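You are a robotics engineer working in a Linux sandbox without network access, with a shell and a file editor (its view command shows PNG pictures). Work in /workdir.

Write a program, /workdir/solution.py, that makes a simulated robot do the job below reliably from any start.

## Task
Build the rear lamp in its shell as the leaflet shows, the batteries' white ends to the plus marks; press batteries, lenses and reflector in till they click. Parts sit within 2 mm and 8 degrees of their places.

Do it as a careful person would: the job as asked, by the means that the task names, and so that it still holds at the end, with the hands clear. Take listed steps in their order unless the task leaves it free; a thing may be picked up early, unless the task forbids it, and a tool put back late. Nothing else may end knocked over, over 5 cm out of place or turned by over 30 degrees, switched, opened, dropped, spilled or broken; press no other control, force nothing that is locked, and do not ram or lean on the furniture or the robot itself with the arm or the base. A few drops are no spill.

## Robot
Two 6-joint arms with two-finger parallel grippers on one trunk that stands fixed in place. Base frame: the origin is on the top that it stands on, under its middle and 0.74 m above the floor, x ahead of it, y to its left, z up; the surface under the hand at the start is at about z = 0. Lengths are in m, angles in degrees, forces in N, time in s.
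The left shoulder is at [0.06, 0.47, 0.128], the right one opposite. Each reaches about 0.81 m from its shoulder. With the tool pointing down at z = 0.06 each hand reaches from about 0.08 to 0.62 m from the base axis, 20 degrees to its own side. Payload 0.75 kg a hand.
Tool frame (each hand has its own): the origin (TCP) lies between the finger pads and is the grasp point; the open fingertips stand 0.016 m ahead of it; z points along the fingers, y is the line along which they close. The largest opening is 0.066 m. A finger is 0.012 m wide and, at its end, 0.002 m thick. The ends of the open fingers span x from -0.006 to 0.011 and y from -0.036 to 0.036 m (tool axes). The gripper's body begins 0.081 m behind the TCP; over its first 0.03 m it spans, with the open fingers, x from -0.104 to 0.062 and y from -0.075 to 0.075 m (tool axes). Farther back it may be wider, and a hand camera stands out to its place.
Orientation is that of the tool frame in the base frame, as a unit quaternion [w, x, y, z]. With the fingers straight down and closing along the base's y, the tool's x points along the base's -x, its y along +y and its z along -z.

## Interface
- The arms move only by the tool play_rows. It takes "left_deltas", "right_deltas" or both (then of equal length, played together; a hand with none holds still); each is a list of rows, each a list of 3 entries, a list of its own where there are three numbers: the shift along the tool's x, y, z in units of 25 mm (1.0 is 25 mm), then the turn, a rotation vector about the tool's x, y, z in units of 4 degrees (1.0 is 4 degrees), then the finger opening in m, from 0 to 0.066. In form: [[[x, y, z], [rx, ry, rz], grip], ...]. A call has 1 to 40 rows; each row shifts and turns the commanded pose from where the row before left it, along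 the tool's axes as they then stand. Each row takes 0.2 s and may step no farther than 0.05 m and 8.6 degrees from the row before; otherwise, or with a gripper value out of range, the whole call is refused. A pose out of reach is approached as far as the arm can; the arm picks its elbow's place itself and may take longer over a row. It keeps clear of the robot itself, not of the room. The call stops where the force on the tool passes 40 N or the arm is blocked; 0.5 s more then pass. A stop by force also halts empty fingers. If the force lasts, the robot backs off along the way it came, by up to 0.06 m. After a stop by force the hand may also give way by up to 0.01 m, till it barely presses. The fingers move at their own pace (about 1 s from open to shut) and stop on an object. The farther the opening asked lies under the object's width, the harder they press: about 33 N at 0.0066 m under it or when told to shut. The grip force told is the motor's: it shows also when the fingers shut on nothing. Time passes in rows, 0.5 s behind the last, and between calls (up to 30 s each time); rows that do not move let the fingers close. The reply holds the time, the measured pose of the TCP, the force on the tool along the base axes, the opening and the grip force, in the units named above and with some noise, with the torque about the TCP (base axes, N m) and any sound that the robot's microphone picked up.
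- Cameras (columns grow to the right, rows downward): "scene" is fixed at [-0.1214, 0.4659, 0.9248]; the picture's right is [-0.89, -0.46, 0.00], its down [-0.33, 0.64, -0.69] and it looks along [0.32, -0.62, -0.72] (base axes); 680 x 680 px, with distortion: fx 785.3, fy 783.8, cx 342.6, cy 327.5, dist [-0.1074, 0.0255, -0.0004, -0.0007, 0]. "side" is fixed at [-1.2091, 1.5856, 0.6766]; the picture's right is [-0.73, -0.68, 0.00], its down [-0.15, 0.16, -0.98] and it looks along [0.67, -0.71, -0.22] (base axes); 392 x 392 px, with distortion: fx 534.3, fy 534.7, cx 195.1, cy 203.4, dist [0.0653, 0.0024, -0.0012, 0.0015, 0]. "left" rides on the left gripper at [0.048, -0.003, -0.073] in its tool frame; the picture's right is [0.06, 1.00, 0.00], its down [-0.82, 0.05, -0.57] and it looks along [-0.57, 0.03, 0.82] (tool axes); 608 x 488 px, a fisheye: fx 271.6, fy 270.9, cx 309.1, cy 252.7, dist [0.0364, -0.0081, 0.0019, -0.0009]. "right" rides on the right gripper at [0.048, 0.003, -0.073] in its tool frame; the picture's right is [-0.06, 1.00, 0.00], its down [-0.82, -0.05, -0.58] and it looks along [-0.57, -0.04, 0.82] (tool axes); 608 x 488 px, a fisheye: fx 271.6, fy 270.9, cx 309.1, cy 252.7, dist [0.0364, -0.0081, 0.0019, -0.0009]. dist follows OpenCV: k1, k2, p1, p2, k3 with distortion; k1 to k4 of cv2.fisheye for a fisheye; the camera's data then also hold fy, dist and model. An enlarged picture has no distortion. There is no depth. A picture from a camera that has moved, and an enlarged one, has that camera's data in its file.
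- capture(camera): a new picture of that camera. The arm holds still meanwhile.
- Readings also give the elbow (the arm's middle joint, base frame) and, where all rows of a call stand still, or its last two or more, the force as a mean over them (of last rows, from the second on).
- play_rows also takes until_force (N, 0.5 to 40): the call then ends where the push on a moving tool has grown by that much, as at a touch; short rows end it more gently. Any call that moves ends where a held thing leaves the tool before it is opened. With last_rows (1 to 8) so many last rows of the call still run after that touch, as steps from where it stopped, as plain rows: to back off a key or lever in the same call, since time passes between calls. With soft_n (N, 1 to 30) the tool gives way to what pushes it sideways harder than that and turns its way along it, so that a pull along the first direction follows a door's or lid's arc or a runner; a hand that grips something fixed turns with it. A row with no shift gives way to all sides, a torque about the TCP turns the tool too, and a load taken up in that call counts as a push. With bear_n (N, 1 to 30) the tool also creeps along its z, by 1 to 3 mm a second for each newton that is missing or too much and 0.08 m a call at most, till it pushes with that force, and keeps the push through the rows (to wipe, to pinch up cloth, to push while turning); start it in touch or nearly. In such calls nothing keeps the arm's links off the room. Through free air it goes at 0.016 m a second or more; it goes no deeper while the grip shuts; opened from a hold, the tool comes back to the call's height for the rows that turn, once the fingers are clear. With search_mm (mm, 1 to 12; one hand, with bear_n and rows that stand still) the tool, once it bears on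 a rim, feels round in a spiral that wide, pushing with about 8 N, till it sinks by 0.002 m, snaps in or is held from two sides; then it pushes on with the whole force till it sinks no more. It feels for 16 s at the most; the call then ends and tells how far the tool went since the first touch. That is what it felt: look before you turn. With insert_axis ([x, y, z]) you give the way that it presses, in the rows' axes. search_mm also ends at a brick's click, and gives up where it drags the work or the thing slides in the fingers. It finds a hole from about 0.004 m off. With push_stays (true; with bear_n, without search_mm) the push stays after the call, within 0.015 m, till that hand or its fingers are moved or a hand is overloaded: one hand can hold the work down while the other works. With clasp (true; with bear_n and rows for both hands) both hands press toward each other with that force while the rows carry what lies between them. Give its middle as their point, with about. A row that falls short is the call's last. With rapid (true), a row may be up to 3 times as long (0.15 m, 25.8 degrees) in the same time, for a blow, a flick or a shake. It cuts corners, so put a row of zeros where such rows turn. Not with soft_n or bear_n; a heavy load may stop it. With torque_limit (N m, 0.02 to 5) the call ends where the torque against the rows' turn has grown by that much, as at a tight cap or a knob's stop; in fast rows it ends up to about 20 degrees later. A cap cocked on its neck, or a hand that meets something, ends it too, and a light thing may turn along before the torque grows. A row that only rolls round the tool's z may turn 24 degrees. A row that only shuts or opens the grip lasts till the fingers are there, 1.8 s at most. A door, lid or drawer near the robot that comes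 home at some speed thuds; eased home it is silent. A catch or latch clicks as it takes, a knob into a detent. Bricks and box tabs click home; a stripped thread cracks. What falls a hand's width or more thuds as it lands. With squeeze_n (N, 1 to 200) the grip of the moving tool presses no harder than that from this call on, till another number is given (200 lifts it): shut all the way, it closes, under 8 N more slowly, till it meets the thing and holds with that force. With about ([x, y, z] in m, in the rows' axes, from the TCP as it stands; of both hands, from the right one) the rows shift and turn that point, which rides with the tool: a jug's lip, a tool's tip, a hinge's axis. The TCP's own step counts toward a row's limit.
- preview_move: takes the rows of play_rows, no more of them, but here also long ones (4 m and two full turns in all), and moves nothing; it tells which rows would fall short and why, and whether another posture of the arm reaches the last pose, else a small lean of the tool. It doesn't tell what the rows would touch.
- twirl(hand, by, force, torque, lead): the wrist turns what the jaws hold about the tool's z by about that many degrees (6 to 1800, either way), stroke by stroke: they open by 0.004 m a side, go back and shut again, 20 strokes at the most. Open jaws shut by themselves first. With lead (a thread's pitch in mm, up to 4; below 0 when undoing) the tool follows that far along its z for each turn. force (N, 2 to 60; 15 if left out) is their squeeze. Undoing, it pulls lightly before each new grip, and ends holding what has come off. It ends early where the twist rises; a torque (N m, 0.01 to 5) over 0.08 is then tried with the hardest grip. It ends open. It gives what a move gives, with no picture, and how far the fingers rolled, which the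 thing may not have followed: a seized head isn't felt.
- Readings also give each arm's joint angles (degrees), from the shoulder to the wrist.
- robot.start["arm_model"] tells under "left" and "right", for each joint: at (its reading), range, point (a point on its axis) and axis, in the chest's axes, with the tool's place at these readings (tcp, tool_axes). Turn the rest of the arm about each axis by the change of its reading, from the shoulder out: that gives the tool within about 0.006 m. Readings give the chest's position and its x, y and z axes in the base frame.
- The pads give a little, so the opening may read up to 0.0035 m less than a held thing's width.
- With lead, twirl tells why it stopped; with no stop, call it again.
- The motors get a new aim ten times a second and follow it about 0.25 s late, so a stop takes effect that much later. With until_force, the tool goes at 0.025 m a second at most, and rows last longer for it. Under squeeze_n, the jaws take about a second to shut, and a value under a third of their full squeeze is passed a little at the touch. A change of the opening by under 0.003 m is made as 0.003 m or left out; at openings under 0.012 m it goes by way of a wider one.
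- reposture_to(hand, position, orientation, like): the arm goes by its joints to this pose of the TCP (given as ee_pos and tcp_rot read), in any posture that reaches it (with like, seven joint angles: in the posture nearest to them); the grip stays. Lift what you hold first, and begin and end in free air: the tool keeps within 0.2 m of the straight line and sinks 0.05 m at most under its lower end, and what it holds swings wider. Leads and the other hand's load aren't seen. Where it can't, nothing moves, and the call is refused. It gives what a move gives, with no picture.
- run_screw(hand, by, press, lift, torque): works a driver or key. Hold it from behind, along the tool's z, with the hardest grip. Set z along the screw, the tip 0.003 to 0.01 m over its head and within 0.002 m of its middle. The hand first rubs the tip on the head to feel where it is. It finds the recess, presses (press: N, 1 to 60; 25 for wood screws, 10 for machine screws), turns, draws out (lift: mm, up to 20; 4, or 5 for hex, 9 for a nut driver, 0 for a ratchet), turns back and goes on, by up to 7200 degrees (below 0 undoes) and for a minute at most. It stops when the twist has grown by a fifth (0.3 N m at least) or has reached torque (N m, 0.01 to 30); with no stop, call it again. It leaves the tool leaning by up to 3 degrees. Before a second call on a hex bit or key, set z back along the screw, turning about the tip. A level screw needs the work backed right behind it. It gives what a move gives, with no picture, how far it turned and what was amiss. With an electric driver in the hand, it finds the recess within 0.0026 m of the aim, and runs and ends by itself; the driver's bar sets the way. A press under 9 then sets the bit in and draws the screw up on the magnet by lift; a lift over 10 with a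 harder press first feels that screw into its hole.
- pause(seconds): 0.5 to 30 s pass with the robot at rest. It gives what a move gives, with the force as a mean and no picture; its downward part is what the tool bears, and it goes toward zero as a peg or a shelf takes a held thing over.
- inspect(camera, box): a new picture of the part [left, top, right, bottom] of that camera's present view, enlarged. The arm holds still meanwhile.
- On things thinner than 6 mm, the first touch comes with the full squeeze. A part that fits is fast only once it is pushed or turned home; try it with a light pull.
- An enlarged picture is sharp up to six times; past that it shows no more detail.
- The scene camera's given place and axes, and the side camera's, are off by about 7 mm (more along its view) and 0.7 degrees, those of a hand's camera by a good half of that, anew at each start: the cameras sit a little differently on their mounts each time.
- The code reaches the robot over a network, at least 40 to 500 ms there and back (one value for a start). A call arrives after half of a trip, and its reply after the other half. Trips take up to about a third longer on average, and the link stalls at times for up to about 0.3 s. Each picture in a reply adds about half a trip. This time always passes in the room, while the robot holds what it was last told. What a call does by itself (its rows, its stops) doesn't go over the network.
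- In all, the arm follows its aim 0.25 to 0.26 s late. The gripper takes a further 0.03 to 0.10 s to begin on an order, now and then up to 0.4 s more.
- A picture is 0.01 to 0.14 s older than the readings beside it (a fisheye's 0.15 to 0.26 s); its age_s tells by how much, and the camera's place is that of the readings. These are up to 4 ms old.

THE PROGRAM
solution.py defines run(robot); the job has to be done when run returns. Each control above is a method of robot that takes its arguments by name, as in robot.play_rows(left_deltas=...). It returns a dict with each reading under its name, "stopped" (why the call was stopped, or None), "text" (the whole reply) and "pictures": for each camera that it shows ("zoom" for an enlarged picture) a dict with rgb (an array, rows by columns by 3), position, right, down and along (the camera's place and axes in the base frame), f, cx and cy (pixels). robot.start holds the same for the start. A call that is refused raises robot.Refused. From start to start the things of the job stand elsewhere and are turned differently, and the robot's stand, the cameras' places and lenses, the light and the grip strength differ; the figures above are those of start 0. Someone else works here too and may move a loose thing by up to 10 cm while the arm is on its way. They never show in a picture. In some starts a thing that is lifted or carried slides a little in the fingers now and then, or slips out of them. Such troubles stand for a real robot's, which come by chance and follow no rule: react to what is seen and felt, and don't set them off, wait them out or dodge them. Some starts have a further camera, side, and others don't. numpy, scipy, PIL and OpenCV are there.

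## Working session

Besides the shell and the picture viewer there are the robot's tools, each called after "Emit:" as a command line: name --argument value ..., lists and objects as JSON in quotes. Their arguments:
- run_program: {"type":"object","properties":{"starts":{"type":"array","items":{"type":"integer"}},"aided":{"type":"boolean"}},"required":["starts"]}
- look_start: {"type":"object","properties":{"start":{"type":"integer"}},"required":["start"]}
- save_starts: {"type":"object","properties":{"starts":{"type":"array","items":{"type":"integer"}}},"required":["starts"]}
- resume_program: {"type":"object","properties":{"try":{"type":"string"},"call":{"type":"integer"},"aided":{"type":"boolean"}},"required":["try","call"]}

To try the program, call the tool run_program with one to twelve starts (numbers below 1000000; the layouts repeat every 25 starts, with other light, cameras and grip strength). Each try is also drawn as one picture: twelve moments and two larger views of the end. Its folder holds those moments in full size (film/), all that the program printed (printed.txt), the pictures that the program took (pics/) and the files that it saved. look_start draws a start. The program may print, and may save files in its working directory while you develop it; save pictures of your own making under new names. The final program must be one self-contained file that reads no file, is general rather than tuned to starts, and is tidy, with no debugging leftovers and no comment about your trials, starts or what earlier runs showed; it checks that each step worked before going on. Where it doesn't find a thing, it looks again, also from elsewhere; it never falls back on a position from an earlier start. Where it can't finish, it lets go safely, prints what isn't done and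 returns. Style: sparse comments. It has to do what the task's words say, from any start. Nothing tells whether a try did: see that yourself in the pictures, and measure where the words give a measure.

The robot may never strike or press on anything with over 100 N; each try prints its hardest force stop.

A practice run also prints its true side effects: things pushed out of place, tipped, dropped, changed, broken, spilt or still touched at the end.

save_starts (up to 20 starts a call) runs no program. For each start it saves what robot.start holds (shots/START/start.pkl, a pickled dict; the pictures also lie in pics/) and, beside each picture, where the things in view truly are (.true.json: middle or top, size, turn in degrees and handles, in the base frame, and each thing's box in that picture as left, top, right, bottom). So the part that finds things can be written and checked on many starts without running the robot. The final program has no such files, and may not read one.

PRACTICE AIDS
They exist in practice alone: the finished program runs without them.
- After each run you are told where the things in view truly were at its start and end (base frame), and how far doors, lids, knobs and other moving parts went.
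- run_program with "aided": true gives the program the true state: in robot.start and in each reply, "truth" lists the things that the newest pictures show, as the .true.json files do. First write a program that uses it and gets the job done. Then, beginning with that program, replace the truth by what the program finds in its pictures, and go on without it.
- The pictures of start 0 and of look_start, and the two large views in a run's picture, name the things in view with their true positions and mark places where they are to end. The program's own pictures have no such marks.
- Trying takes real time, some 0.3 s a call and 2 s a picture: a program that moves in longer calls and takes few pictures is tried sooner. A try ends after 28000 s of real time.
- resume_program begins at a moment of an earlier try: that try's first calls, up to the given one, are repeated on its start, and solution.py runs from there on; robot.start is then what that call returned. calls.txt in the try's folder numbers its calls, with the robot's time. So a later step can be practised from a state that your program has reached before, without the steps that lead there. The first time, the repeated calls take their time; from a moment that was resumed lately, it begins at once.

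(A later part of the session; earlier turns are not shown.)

View /workdir/v/a.png

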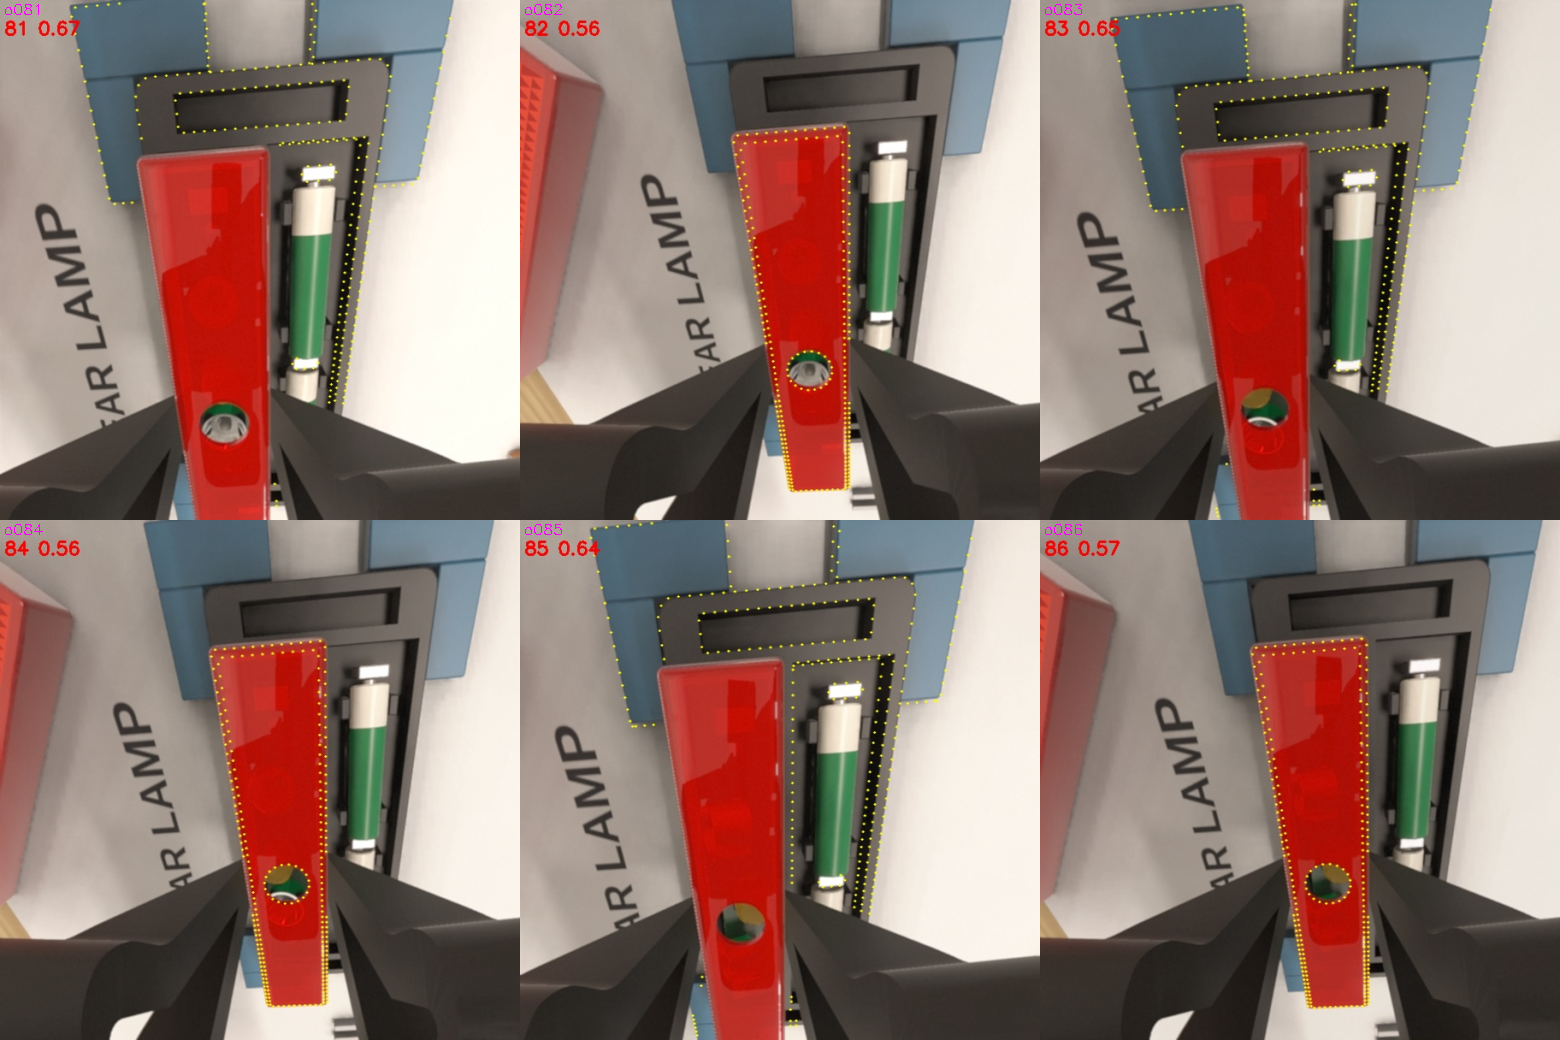

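```bash
cd /workdir && wc -l src/*.py && cat src/a_geom.py src/b_fit.py
```

```text
  121 src/a_geom.py
  196 src/b_fit.py
  195 src/c_models.py
   99 src/d_kin.py
  148 src/e_arm.py
  174 src/f_plan.py
  220 src/g_find.py
  413 src/h_job.py
 1566 total
"""Builds the rear lamp with the right arm, guided by its hand camera. Lengths are in mm."""
from contextlib import suppress
from dataclasses import dataclass
from itertools import chain, product

import cv2
import numpy as np
from scipy import ndimage
from scipy.optimize import least_squares
from scipy.spatial import ConvexHull
from scipy.spatial.transform import Rotation

X, Y, Z = np.eye(3)
norm = np.linalg.norm

READY = np.array([0.0, -5, 95, 0, 90, 0])
PLAY = np.array([0.13, 0.6, 0.22, 0.15, 0.12, 0.15])
SAG = np.array([0, 0.8, -0.2, -0.4, 0.1, 0])
FINE = np.array([0.04, 0.05, 0.05, 0.08, 0.08, 0.15])

FINGERTIPS = (3.8, 0, 16)
FINGER_TIP = np.array([(5.15, -0.1, 0), (-5.15, -0.1, 0), (-5.15, 1.5, 0), (5.15, 1.5, 0)])
FINGER_TAPER = np.array([(0.22, 0.075, -1), (-0.36, 0.095, -1), (-0.36, 0.36, -1), (0.21, 0.42, -1)])
CAMERA = np.array([44.0, 0, -88.5])
BULK = np.array([(x, y * side, z) for x, y, z in ((62, 21, -97), (50, 21, -85), (70, 21, -125), (15, 75, -97), (-15, 75, -97),
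                                                  (-60, 21, -120), (-108, 21, -127), (-129, 21, -166), (0, 40, -215))
                 for side in (-1, 1)], float)
TRAVEL, FOLDED = 60.0, 130.0
MIDDLE = np.array([290.0, -210])
SURVEY = MIDDLE + [(0, 0), (0, 190), (-150, 150), (-150, -30), (-40, -190), (140, -200), (140, 0), (130, 190)]
OUTSKIRTS = MIDDLE + [(40, -320), (-190, 60), (-70, 310), (90, 300)]

RIM, FLOOR, POCKET, LED = 10.0, 2.3, 13.75, 22.0
CORNERS = ((1, 1), (-1, 1), (-1, -1), (1, -1))
PITCHES = np.arange(-180, 180, 5)


# ---------------------------------------------------------------- poses

def unit(v):
    return v / (norm(v, axis=-1, keepdims=True) + 1e-12)


def ramp(value, low, high):
    return np.clip((value - low) / (high - low), 0, 1)


def turn(axis, degrees):
    return Rotation.from_rotvec(np.radians(degrees) * np.asarray(axis, float)).as_matrix()


def rotvec(R):
    return np.degrees(Rotation.from_matrix(R).as_rotvec())


def rigid(R):
    return Rotation.from_matrix(R).as_matrix()


def pose(p=(0, 0, 0), R=np.eye(3)):
    T = np.eye(4)
    T[:3, :3], T[:3, 3] = R, p
    return T


def inv(T):
    return pose(-T[:3, :3].T @ T[:3, 3], T[:3, :3].T)


def carry(T, points):
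    points = np.asarray(points, float)
    if T.ndim > 2:
        return points @ T[..., :3, :3].swapaxes(-1, -2) + T[..., None, :3, 3]
    return points @ T[:3, :3].T + T[:3, 3]


def twist(d):
    return pose(d[:3], turn(d[3:], 1))


def untwist(T):
    return np.r_[T[:3, 3], rotvec(T[:3, :3])]


def apart(A, B):
    """The shift and the turn, in the outer frame's axes, that take B to A."""
    return np.concatenate([A[..., :3, 3] - B[..., :3, 3], rotvec(A[..., :3, :3] @ B[..., :3, :3].swapaxes(-1, -2))], -1)


def shifted(T, d):
    return pose(d) @ T


def camera_pose(picture):
    return pose(1000 * np.array(picture['position']), rigid(np.array([picture[k] for k in ('right', 'down', 'along')]).T))


def around(point, radius):
    return point + radius * np.array([(x, y, z) for x, y in CORNERS for z in (-0.5, 0.5)])


def hand_down(yaw, pitch=0.0):
    """Fingers down; a positive pitch lowers the hand camera, a negative one the bracket opposite."""
    return turn(Z, yaw) @ np.diag([-1.0, 1, -1]) @ turn(Y, -pitch)


def heading(v):
    return np.degrees(np.arctan2(v[1], v[0]))


def angle(a, b):
    return np.degrees(np.arccos(np.clip(unit(a) @ unit(b), -1, 1)))


def swing(a, b):
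    """The least rotation that takes direction a to direction b."""
    return turn(unit(np.cross(a, b)), angle(a, b))


def wrap(degrees):
    return (degrees + 180) % 360 - 180


# ---------------------------------------------------------------- edge models and their fit to a picture

class Shape:
    """Edges to look for in a picture, and convex solids that hide edges."""

    def __init__(self, step):
        self.step, self.parts, self.rods, self.domes, self.solids = step, [], [], [], []

    def line(self, a, b, weight=1.0):
        a, b = np.array(a, float), np.array(b, float)
        n = max(1, round(norm(b - a) / self.step))
        self.parts.append(np.c_[a + np.outer((np.arange(n) + 0.5) / n, b - a), np.tile(unit(b - a), (n, 1)), [weight] * n])

    def loop(self, corners, weight=1.0):
        for a, b in zip(corners, np.roll(corners, -1, 0)):
            self.line(a, b, weight)

    def rect(self, x0, x1, y0, y1, z, weight=1.0):
        self.loop([(x0, y0, z), (x1, y0, z), (x1, y1, z), (x0, y1, z)], weight)

    def circle(self, centre, r, weight=1.0, start=0, span=360):
        n = max(round(span / 30), round(np.radians(span) * r / self.step))
        t = np.radians(start + span * (np.arange(n) + 0.5) / n)
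        out = np.c_[np.cos(t), np.sin(t), 0 * t]
        self.parts.append(np.c_[centre + r * out, np.cross(Z, out), [weight] * n])

    def hull(self, corners):
        planes = np.unique(ConvexHull(corners).equations.round(6), axis=0)
        self.solids.append(planes)

    def block(self, x0, x1, y0, y1, z0, z1):
        (x0, x1), (y0, y1) = sorted((x0, x1)), sorted((y0, y1))
        self.solids.append(np.c_[np.r_[np.eye(3), -np.eye(3)], [-x1, -y1, -z1, x0, y0, z0]])

    def box(self, x0, x1, y0, y1, z0, z1, top=1.0, sides=1.0, foot=1.0):
        self.block(x0, x1, y0, y1, z0, z1)
        self.rect(x0, x1, y0, y1, z1, top)
        self.rect(x0, x1, y0, y1, z0, foot)
        for x in (x0, x1):
            for y in (y0, y1):
                self.line((x, y, z0), (x, y, z1), sides)

    def cylinder(self, x, y, r, z0, z1, weight=1.0):
        self.rods.append((np.array([x, y, z0]), np.array([x, y, z1]), r, weight))
        t = np.radians(np.arange(0, 360, 18))
        k = r * np.cos(np.radians(9))
        side = np.c_[np.cos(t), np.sin(t), 0 * t, -k - x * np.cos(t) - y * np.sin(t)]
        self.solids.append(np.r_[side, [(0, 0, 1, -z1), (0, 0, -1, z0)]])

    def edges(self, eye):
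        """Rows of point, tangent and weight, with the outlines of round bodies as seen from eye."""
        rims = Shape(self.step)
        for a, b, r, weight in self.rods:
            side = np.cross(unit(b - a), eye - a)
            sine = r / max(norm(side), r)
            for k in (-1, 1):
                out = r * (k * np.sqrt(1 - sine ** 2) * unit(side) + sine * np.cross(unit(side), unit(b - a)))
                rims.line(a + out, b + out, weight)
        for centre, r in self.domes:
            R = swing(Z, eye - centre)
            rims.circle((0, 0, 0), r)
            rows = rims.parts[-1]
            rows[:, :3], rows[:, 3:6] = centre + rows[:, :3] @ R.T, rows[:, 3:6] @ R.T
            rows[:, 6] = rows[:, 2] > centre[2]
        rows = np.concatenate(self.parts + rims.parts)
        return rows[rows[:, 6] != 0]

    def hides(self, points, eye, grow=-0.04):
        hidden = np.zeros(len(points), bool)
        for planes in self.solids:
            here = points @ planes[:, :3].T + planes[:, 3] - grow
            rate = (planes[:, :3] @ eye + planes[:, 3] - grow) - here
            cross = -here / np.where(abs(rate) < 1e-9, 1e-9, rate)
            enter = np.where(rate < 0, cross, 0).max(1)
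            leave = np.where(rate >= 0, cross, 1).min(1)
            hidden |= np.maximum(enter, 0) < np.minimum(leave, 1)
        return hidden


class View:
    """An enlarged picture. camera is the pose that it was taken from, as well as that is known."""

    def __init__(self, picture, camera=None):
        self.rgb, self.f = picture['rgb'], float(picture['f'])
        self.centre = np.array([picture['cx'], picture['cy']], float)
        self.camera = camera
        if self.f > 1000:
            size = round(len(self.rgb) * 850 / self.f)
            scale = size / len(self.rgb)
            self.rgb = cv2.resize(self.rgb, (size, size), interpolation=cv2.INTER_AREA)
            self.f, self.centre = self.f * scale, (self.centre + 0.5) * scale - 0.5
        level = np.log(self.rgb.astype(np.float32) + 25)
        level = cv2.GaussianBlur(level, (0, 0), 1.0)
        self.slopes = [cv2.Sobel(level, cv2.CV_32F, *d, scale=1 / 8) for d in ((1, 0), (0, 1))]

    def pixels(self, points):
        return self.centre + self.f * points[..., :2] / np.maximum(points[..., 2:], 1e-3)

    def inside(self, uv, margin=3):
        return np.all((uv > margin) & (uv < np.array(self.rgb.shape[1::-1]) - 1 - margin), axis=-1)

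    def across(self, uv, normal, reach):
        """Edge strength along each normal, from -reach to reach pixels."""
        steps = np.arange(-reach, reach + 1)
        along = normal[:, ::-1] * [1, -1]
        gx = gy = 0
        for side in (-1.5, 0, 1.5):
            at = ((uv + side * along)[:, None] + steps[:, None] * normal[:, None]).astype(np.float32)
            gx, gy = (total + cv2.remap(s, at[..., 0], at[..., 1], cv2.INTER_LINEAR) / 3
                      for total, s in zip((gx, gy), self.slopes))
        nx, ny = normal.T[..., None, None]
        return norm(gx * nx + gy * ny, axis=2), norm(gx * ny - gy * nx, axis=2)


def visible_edges(shape, T, view, covers):
    """The edges of a shape at T (camera frame) that are in the picture, and how each moves across with T."""
    eye = inv(T)[:3, 3]
    rows = shape.edges(eye)
    points = carry(T, rows[:, :3])
    keep = (points[:, 2] > 5) & view.inside(view.pixels(points))
    rows, points = rows[keep], points[keep]
    keep = ~shape.hides(rows[:, :3], eye)
    for cover, where, grow in covers:
        back = inv(where)
        keep &= ~cover.hides(carry(back, points), back[:3, 3], grow)
    rows, points = rows[keep], points[keep]
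    uv = view.pixels(points)
    tangent = view.pixels(points + 0.1 * rows[:, 3:6] @ T[:3, :3].T) - uv
    normal = unit(tangent)[:, ::-1] * [1, -1]
    weight = rows[:, 6] * np.minimum(1, norm(tangent, axis=1) * points[:, 2] / (0.1 * view.f))
    pull = np.c_[normal * view.f, -(normal * (uv - view.centre)).sum(1)] / points[:, 2:] @ T[:3, :3]
    return uv, normal, weight, np.c_[pull, np.radians(np.cross(rows[:, :3], pull))]


def edge_peaks(view, uv, normal, reach):
    """The place and the merit of the edges that cross each normal."""
    g, askew = view.across(uv, normal, reach + 1)
    before, mid, after = g[:, :-2], g[:, 1:-1], g[:, 2:]
    clean = np.maximum(mid - 0.7 * askew[:, 1:-1] - 0.004, 0)
    merit = np.where((mid > before) & (mid >= after), clean / (clean + 0.025), 0)
    place = np.arange(-reach, reach + 1) + np.clip(0.5 * (before - after) / np.minimum(before - 2 * mid + after, -1e-9), -1, 1)
    best = np.argsort(-merit, axis=1)[:, :max(3, reach // 3)]
    return np.take_along_axis(place, best, 1), np.take_along_axis(merit, best, 1)


def anneal(place, merit, weight, J, d, centre, widths):
    """Draws the pose steps d (one a row, in units of doubt) onto the edge peaks; centre is the guess."""
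    for width in widths:
        gap = place - (d @ J.T)[..., None]
        like = merit * np.exp(-0.5 * (gap / width) ** 2)
        share = like / (like.sum(2, keepdims=True) + 0.15)
        w = share.sum(2) * weight / width ** 2
        H = (w[:, None] * J.T) @ J + 4 * np.eye(6)
        push = ((share * gap).sum(2) * weight / width ** 2) @ J + 4 * (centre - d)
        d = d + np.linalg.solve(H, push[..., None])[..., 0]
    gap = place - (d @ J.T)[..., None]
    return d, (merit * np.exp(-0.5 * (gap / widths[-1]) ** 2)).max(2) @ weight


def doubt(spread, frame=np.eye(4)):
    """How far off a guess may be (mm, degrees) along and about the axes of a frame, given in the shape's own."""
    R, p = frame[:3, :3], frame[:3, 3]
    return np.block([[R, np.radians(np.cross(p, R.T).T)], [0 * R, R]]) * spread


def fit(shape, view, guess, doubts, covers=(), tries=1500):
    """The pose of a shape near the guess, and the share of its edges that the picture bears out."""
    T, rng, gone = inv(view.camera) @ guess, np.random.default_rng(0), np.zeros(6)
    covers = [(cover, inv(view.camera) @ where, grow) for cover, where, grow in covers]
    for stage in range(3):
        uv, normal, weight, J = visible_edges(shape, T, view, covers)
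        if len(uv) < 12:
            return guess, 0.0
        J = J @ doubts
        if stage == 0:
            reach = int(np.clip(2.5 * np.percentile(norm(J, axis=1), 75), 6, 70))
            place, merit = edge_peaks(view, uv, normal, reach)
            blur = max(1.5, reach / 14)
            table = (merit[..., None] * np.exp(-0.5 * ((np.arange(-reach - 1, reach + 2) - place[..., None]) / blur) ** 2)).max(1)
            table[:, [0, -1]] = 0
            d = rng.normal(size=(tries, 6)) * rng.uniform(0.2, 1.2, (tries, 1))
            for spread in (0.3, 0.12, 0):
                at = np.clip(np.rint(d @ J.T).astype(int) + reach + 1, 0, 2 * reach + 2)
                d = d[np.argsort(-(table[np.arange(len(J)), at] @ weight))[:30]]
                if spread:
                    d = np.r_[d, np.repeat(d, tries // 60, 0) + rng.normal(size=(30 * (tries // 60), 6)) * spread]
            d, widths = d[::3], np.geomspace(1.3 * blur, 1.2, 7)
        else:
            place, merit = edge_peaks(view, uv, normal, 6)
            d, widths = np.zeros((1, 6)), (1.6, 1.2, 1.0, 0.9, 0.9)
        d, score = anneal(place, merit, weight, J, d, -gone, widths)
        best = np.argmax(score - ((d + gone) ** 2).sum(1))
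        T, gone = T @ twist(doubts @ d[best]), gone + d[best]
    return view.camera @ T, score[best] / weight.sum()
```

```bash
cd /workdir && cat src/c_models.py src/d_kin.py
```

```text
# ---------------------------------------------------------------- the shell, the fingers and the parts

def shell_shape():
    """The shell in its fixture; the origin is on the mat under its middle."""
    s = Shape(2.5)
    for i in (-1, 1):
        s.line((i * 29, -64, RIM), (i * 29, 64, RIM))
        s.line((-25, i * 68, RIM), (25, i * 68, RIM))
        s.line((i * 29, -45, 0), (i * 29, 45, 0))
        s.line((-12, i * 68, 0), (12, i * 68, 0))
        s.rect(i * 1.6, i * 25.9, -55, 55, RIM)
        s.rect(i * 1.6, i * 25.9, -55, 55, FLOOR, 0.3)
        s.rect(-19.8, 19.8, i * 58.2, i * 65, RIM)
        s.block(i * 25.9, i * 29, -66, 66, 0, RIM)
        s.block(-27, 27, i * 65, i * 68, 0, RIM)
        s.block(-29, 29, i * 55, i * 58.2, 0, RIM)
        for j in (-1, 1):
            s.circle((i * 25, j * 64, RIM), 4, 1, heading((i, j)) - 45, 90)
            corners = np.array([(29, 45, 0), (41, 45, 0), (41, 80, 0), (12, 80, 0), (12, 68.5, 0)]) * (i, j, 1)
            for a, b in zip(corners, corners[1:]):
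                s.line(a + 6 * Z, b + 6 * Z)
                s.line(a, b, 0.5)
            for a in corners:
                s.line(a, a + 6 * Z, 0.5)
            s.block(i * 29, i * 41, j * 45, j * 80, 0, 6)
            s.block(i * 12, i * 41, j * 68.5, j * 80, 0, 6)
    for y, half in ((-48.7, 1.5), (0, 1.8), (48.7, 1.5)):
        s.box(-POCKET - 4.1, -POCKET + 4.1, y - half, y + half, FLOOR, 14, 1, 0, 0)
    s.block(-1.6, 1.6, -55, 55, 0, RIM)
    s.block(-29, 29, -66, 66, 0, FLOOR)
    for y in (-38, 44):
        s.circle((POCKET, y, 6), 3.3, 0.5)
    return s


def finger_corners(opening, back):
    """Both fingers' cross sections that far behind their tips, in the grip's frame."""
    corners = FINGER_TIP + FINGER_TAPER * back + (0, opening / 2, 0)
    return np.array([corners, corners * (1, -1, 1)])


def finger_edges(opening):
    s = Shape(1.5)
    for k in (-1, 1):
        a, b, back, outer, front = (np.array([(5.15, -0.09, 0), (-5.15, -0.2, -0.47), (-19.4, 3.83, -40),
                                              (5.25, 3.32, -3.54), (12.76, 19.45, -40)]) + (0, opening / 2, 0)) * (1, k, 1)
        for ends in ((a, b), (b, back), (outer, front)):
            s.line(*ends)
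    return s


def finger_solids(opening):
    s = Shape(1)
    for tip, root in zip(finger_corners(opening, 0), finger_corners(opening, 70)):
        s.hull(np.r_[tip, root])
    return s


def board_shape():
    s = Shape(1.5)
    s.box(-49, 49, -8.5, 8.5, 0, 1.6, 1, 0, 0.5)
    s.box(-5.9, 5.9, -5.9, 5.9, 1.6, 8.5, 2, 1, 1)
    s.box(34, 39, -5, 5, 1.6, 2.7, 1.5, 0, 0.3)
    s.box(-47.5, -41.9, -5, 5, 1.6, 3.4, 1.5, 0, 0.5)
    s.cylinder(0, 0, 2.25, 8.5, 11.6)
    for z in (8.5, 11.6):
        s.circle((0, 0, z), 2.25, 0.7)
    for x in (-LED, LED):
        s.cylinder(x, 0, 2.47, 1.6, 6.35)
        s.circle((x, 0, 1.6), 2.47)
        s.domes.append((np.array([x, 0, 6.35]), 2.47))
    for x in (-38, 44):
        s.circle((x, 0, 1.6), 1.86, 1.5)
    return s


def cup_shape():
    s = Shape(0.8)
    s.rods.append((0 * Z, 10 * Z, 7.8, 0.5))
    for z, r, weight in ((10, 7.8, 1), (10, 6.94, 1), (0, 7.8, 0.35), (2.2, 2.75, 1.8), (0, 2.75, 0.3)):
        s.circle((0, 0, z), r, weight)
    wall = np.array([(2.9, 0, 0), (7.8, 0, 0), (7.8, 0, 10), (7.25, 0, 10), (2.9, 0, 2.2)])
    for a in range(0, 360, 30):
        s.hull(np.r_[wall @ turn(Z, a), wall @ turn(Z, a + 31)])
    return s


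def button_shape():
    s = Shape(0.8)
    s.cylinder(0, 0, 5.8, 0, 10.5)
    for z, r in ((0, 2.4), (0, 5.8), (10.5, 5.8), (12, 4.6)):
        s.circle((0, 0, z), r)
    return s


def battery_shape():
    """z points to the white end."""
    s = Shape(1.0)
    s.cylinder(0, 0, 5.15, -22.1, 20.9)
    for z in (-22.1, 11.1, 20.9):
        s.circle((0, 0, z), 5.15, 2)
    return s


def prism(step, levels, ends=1.0):
    """A chamfered box; each level gives half its length and width, its height and its weight."""
    s = Shape(step)
    rings = np.array([[(i * x, j * y, z) for i, j in CORNERS] for x, y, z, _ in levels])
    for ring, level in zip(rings, levels):
        for k in range(4):
            s.line(ring[k - 1], ring[k], level[3] * (1 if k % 2 else ends))
    s.hull(rings.reshape(-1, 3))
    return s, rings


def lens_shape():
    s, _ = prism(2, ((54.6, 11.8, 0, 0.5), (54.3, 11.57, 20.6, 1), (52.9, 10.15, 22, 0.3)), 2)
    s.circle((0, 0, 22), 6.5, 2)
    return s


def reflector_shape():
    return prism(2, ((54.5, 11.75, 0, 0.5), (54.15, 11.45, 20.4, 1), (52.5, 9.85, 22, 0.4)), 2)[0]


def side_lens_shape():
    """The narrower chamfer is the lead-in at the foot."""
    s, rings = prism(1.2, ((18.73, 2.27, -11, 1), (19.65, 3.2, -9.8, 1), (19.65, 3.2, 9.53, 1), (18.45, 1.98, 11, 1)))
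    for a, b in zip(rings[:-1].reshape(-1, 3), rings[1:].reshape(-1, 3)):
        s.line(a, b)
    return s


@dataclass(eq=False)
class Kind:
    """A kind of part: its looks, how it lies, how it is held and how it goes in."""
    name: str
    shape: Shape
    size: tuple           # half its length and width, its lowest and highest z
    colour: str           # None for a mirror
    patch: tuple          # half sizes of its coloured patch from above
    fold: int             # the turn about z after which it is the same
    rests: tuple          # directions that may point up as it lies, the usual one first
    width: float          # between the fingers
    spins: range          # turns of the hand about z that can take it
    hold: tuple           # the height on z that the fingers aim at, and how far their tips go past it
    lean: float           # how far the hand may lean when it puts the part in
    entry: float          # how far above its seat it begins to engage
    release: float = 0    # how far above its seat it is let go; below zero the fingers push it home
    press: tuple = None   # for a part that clicks: finger opening and turn to press on its top
    gap: float = 4.5      # how far the fingers can open in the shell
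    slides: tuple = (0,)  # other places along z to take it

    def __post_init__(self):
        x, y, low, high = self.size
        self.low, self.high = np.array([-x, -y, low]), np.array([x, y, high])
        self.middle, self.round, self.long = (self.low + self.high) / 2, self.fold < 90, x > 40
        self.corners = np.array(list(product(*zip(self.low, self.high))))
        self.level = 0.8 * np.ptp(self.corners @ self.rests[0])
        self.spins = np.array(self.spins)
        self.holds = np.array([[pose((self.hold[0] + slide) * Z, hand_down(spin, pitch)) @ pose(self.hold[1] * Z)
                                for slide in self.slides for pitch in PITCHES] for spin in self.spins])
        self.off_centre = np.repeat(np.abs(self.slides), len(PITCHES))

    def bottom(self, T):
        if self.round:
            return carry(T, [self.low[2] * Z, self.high[2] * Z])[:, 2].min() - self.high[0] * norm(T[:2, 2])
        return carry(T, self.corners)[:, 2].min()


ANY = range(0, 360, 15)
BOARD = Kind('circuit board', board_shape(), (49, 8.5, 0, 9), 'green', (49, 8), 360, (Z,), 11.8, (0, 90, 180, 270), (6, 2), 20, 7)
CUP = Kind('mirror cup', cup_shape(), (7.8, 7.8, 0, 10), None, (7, 7), 15, (Z, X, -Z), 15.6, ANY, (6, 3), 50, 7.5)
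BUTTON = Kind('button', button_shape(), (5.8, 5.8, 0, 12), 'yellow', (5, 5), 15, (Z, X, -Z), 11.6, ANY, (7.5, 3), 50, 4.5)
BATTERY = Kind('battery', battery_shape(), (5.2, 5.2, -22, 22), 'green', (16, 5), 15, (X,), 10.3, ANY, (0, 2.5), 20, 8,
               release=-2, press=(16, 0), slides=(0, -8, 8))
LENS = Kind('lamp lens', lens_shape(), (54.5, 11.8, 0, 22), 'red', (54, 12), 180, (Z,), 23.6, (0, 180), (17, 5), 20, 8,
            release=-2, press=(50, 0))
REFLECTOR = Kind('reflector', reflector_shape(), (54.5, 11.8, 0, 22), 'red', (54, 12), 180, (Z,), 23.6, (0, 180), (18.5, 3), 20, 8,
                 release=3, press=(50, 0), gap=2.4)
SIDE = Kind('side lens', side_lens_shape(), (19.6, 3.2, -11, 11), 'orange', (19, 11), 180, (Y, Z, -Z), 39.3, (90, 270), (4.3, 2.5), 50, 8.5,
            release=1.5, press=(14, 90))
KINDS = LENS, REFLECTOR, BOARD, SIDE, BATTERY, BUTTON, CUP
SHELL = shell_shape()
STANDS = ([(-19.5, y, 15, 2, 6) for y in (119, 131, 169, 181)] + [(-107.5, y, 12, 3, 8) for y in (101, 156.3)]
          + [(x, y, 10, 2.5, 8) for x in (-68, -112) for y in (-129.5, -159.5)])

BOARD_SEAT = pose((POCKET, 0, 7.6), turn(Z, 90))
# Seats in the shell's frame, but those of the cups and the button in the board's.
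STEPS = [(BOARD, BOARD_SEAT), *((CUP, pose((side * LED, 0, 1.6))) for side in (-1, 1)), (BUTTON, pose((0, 0, 8.5))),
         *((BATTERY, pose((-POCKET, side * 24.5, 11.5), turn(X, 90))) for side in (-1, 1)),
         (LENS, pose((POCKET, 0, 2.7), turn(Z, 90))), (REFLECTOR, pose((-POCKET, 0, 2.7), turn(Z, 90))),
         *((SIDE, pose((0, side * 61.6, 13.6))) for side in (-1, 1))]


# ---------------------------------------------------------------- kinematics

class Chain:
    """An arm's six joints as the robot's model gives them. Works on stacks of postures, too."""

    def __init__(self, start, side):
        model = start['arm_model'][side]
        self.used = [j for j, (low, high) in enumerate(model['range']) if high > low]
        chest = np.array(start['chest position'])
        self.axes = unit(np.array(model['axis'])[self.used])
        self.points = 1000 * (np.array(model['point'])[self.used] + chest)
        self.at, self.limits = np.array(model['at'])[self.used], np.array(model['range'])[self.used]
        self.tool = pose(1000 * (np.array(model['tcp']) + chest), rigid(np.array(model['tool_axes']).T))
        self.screws = np.zeros((6, 4, 4))
        self.screws[:, :3, :3] = np.cross(np.eye(3), self.axes[:, None])
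        self.screws[:, :3, 3] = np.cross(self.points, self.axes)

    def links(self, q):
        t = np.radians(q - self.at)[..., None, None]
        links = np.eye(4) + np.sin(t) * self.screws + (1 - np.cos(t)) * (self.screws @ self.screws)
        for j in range(1, 6):
            links[..., j, :, :] = links[..., j - 1, :, :] @ links[..., j, :, :]
        return links

    def forward(self, q):
        return self.links(q)[..., 5, :, :] @ self.tool

    def jacobian(self, q, point):
        links = self.links(q)
        axes = (links[..., :3, :3] @ self.axes[..., None])[..., 0]
        points = (links[..., :3, :3] @ self.points[..., None])[..., 0] + links[..., :3, 3]
        return np.concatenate([np.radians(np.cross(axes, point[..., None, :] - points)), axes], -1).swapaxes(-1, -2)

    def solve(self, T, q):
        """The postures near q that reach T, and whether they do."""
        for _ in range(30):
            now = self.forward(q)
            miss = apart(T, now)
            if abs(miss).max() < 0.005:
                break
            J = self.jacobian(q, now[..., :3, 3])
            Jt = J.swapaxes(-1, -2)
            step = np.linalg.solve(Jt @ J + 1e-3 * np.eye(6), Jt @ miss[..., None])[..., 0]
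            q = q + step * 20 / np.maximum(abs(step).max(-1, keepdims=True), 20)
        return q, abs(miss).max(-1) < 0.05

    def reach(self, T):
        """The elbow-up postures that reach T, and how far they keep from the joints' limits and the straight wrist."""
        q = np.tile(READY, T.shape[:-2] + (1,))
        out = T[..., :3, 3] - 200 * T[..., :3, 2] - self.points[0]
        q[..., 0] = np.degrees(np.arctan2(out[..., 1], out[..., 0]))
        q[..., 5] = rotvec(self.forward(q)[..., :3, :3].swapaxes(-1, -2) @ T[..., :3, :3])[..., 2]
        q, reached = self.solve(T, q)
        q = wrap(q)
        room = np.minimum(q - self.limits[:, 0], self.limits[:, 1] - q).min(-1)
        return q, np.where(reached, np.minimum(room, np.minimum(q[..., 4] - 15, q[..., 2] - 18)), -90)


class Body:
    """The arm as it truly is: joint offsets, camera mount and the shell's place, from views of the shell."""

    DOUBT = np.array([2.5] * 6 + [4, 4, 4, 0.8, 0.8, 0.8] + [40, 40, 2, 0.2, 0.2, 10])

    def __init__(self, joints, mount):
        self.chain, self.given_mount, self.mount = joints, mount, mount
        self.offset, self.views = np.zeros(6), []
        self.shell = self.first_shell = None
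        self.fingers = inv(mount) @ pose(FINGERTIPS)

    def camera(self, q):
        return self.chain.forward(q + self.offset) @ self.mount

    def grip(self, q):
        return self.camera(q) @ self.fingers

    def reach(self, G):
        q, room = self.chain.reach(G @ inv(self.mount @ self.fingers))
        return q - self.offset, room

    def solve(self, G, q):
        q, reached = self.chain.solve(G @ inv(self.mount @ self.fingers), q + self.offset)
        return q - self.offset, reached

    def learn(self, q, seen):
        """Takes in a view: the shell's pose in the camera's frame at the posture q."""
        self.views.append((q, seen))
        qs, seen = (np.array(column) for column in zip(*self.views))

        def misses(x):
            x = x * self.DOUBT
            found = self.chain.forward(qs + x[:6]) @ self.given_mount @ twist(x[6:12]) @ seen
            miss = apart(found, self.first_shell @ twist(x[12:])) / np.repeat([0.5, 0.25], 3)
            return np.r_[(miss / (1 + (miss ** 2).mean(1, keepdims=True) / 9) ** 0.25).ravel(), x / self.DOUBT]

        x = least_squares(misses, np.zeros(18), method='lm').x * self.DOUBT
        self.offset, self.mount = x[:6], self.given_mount @ twist(x[6:12])
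        self.shell = self.first_shell @ twist(x[12:])
```

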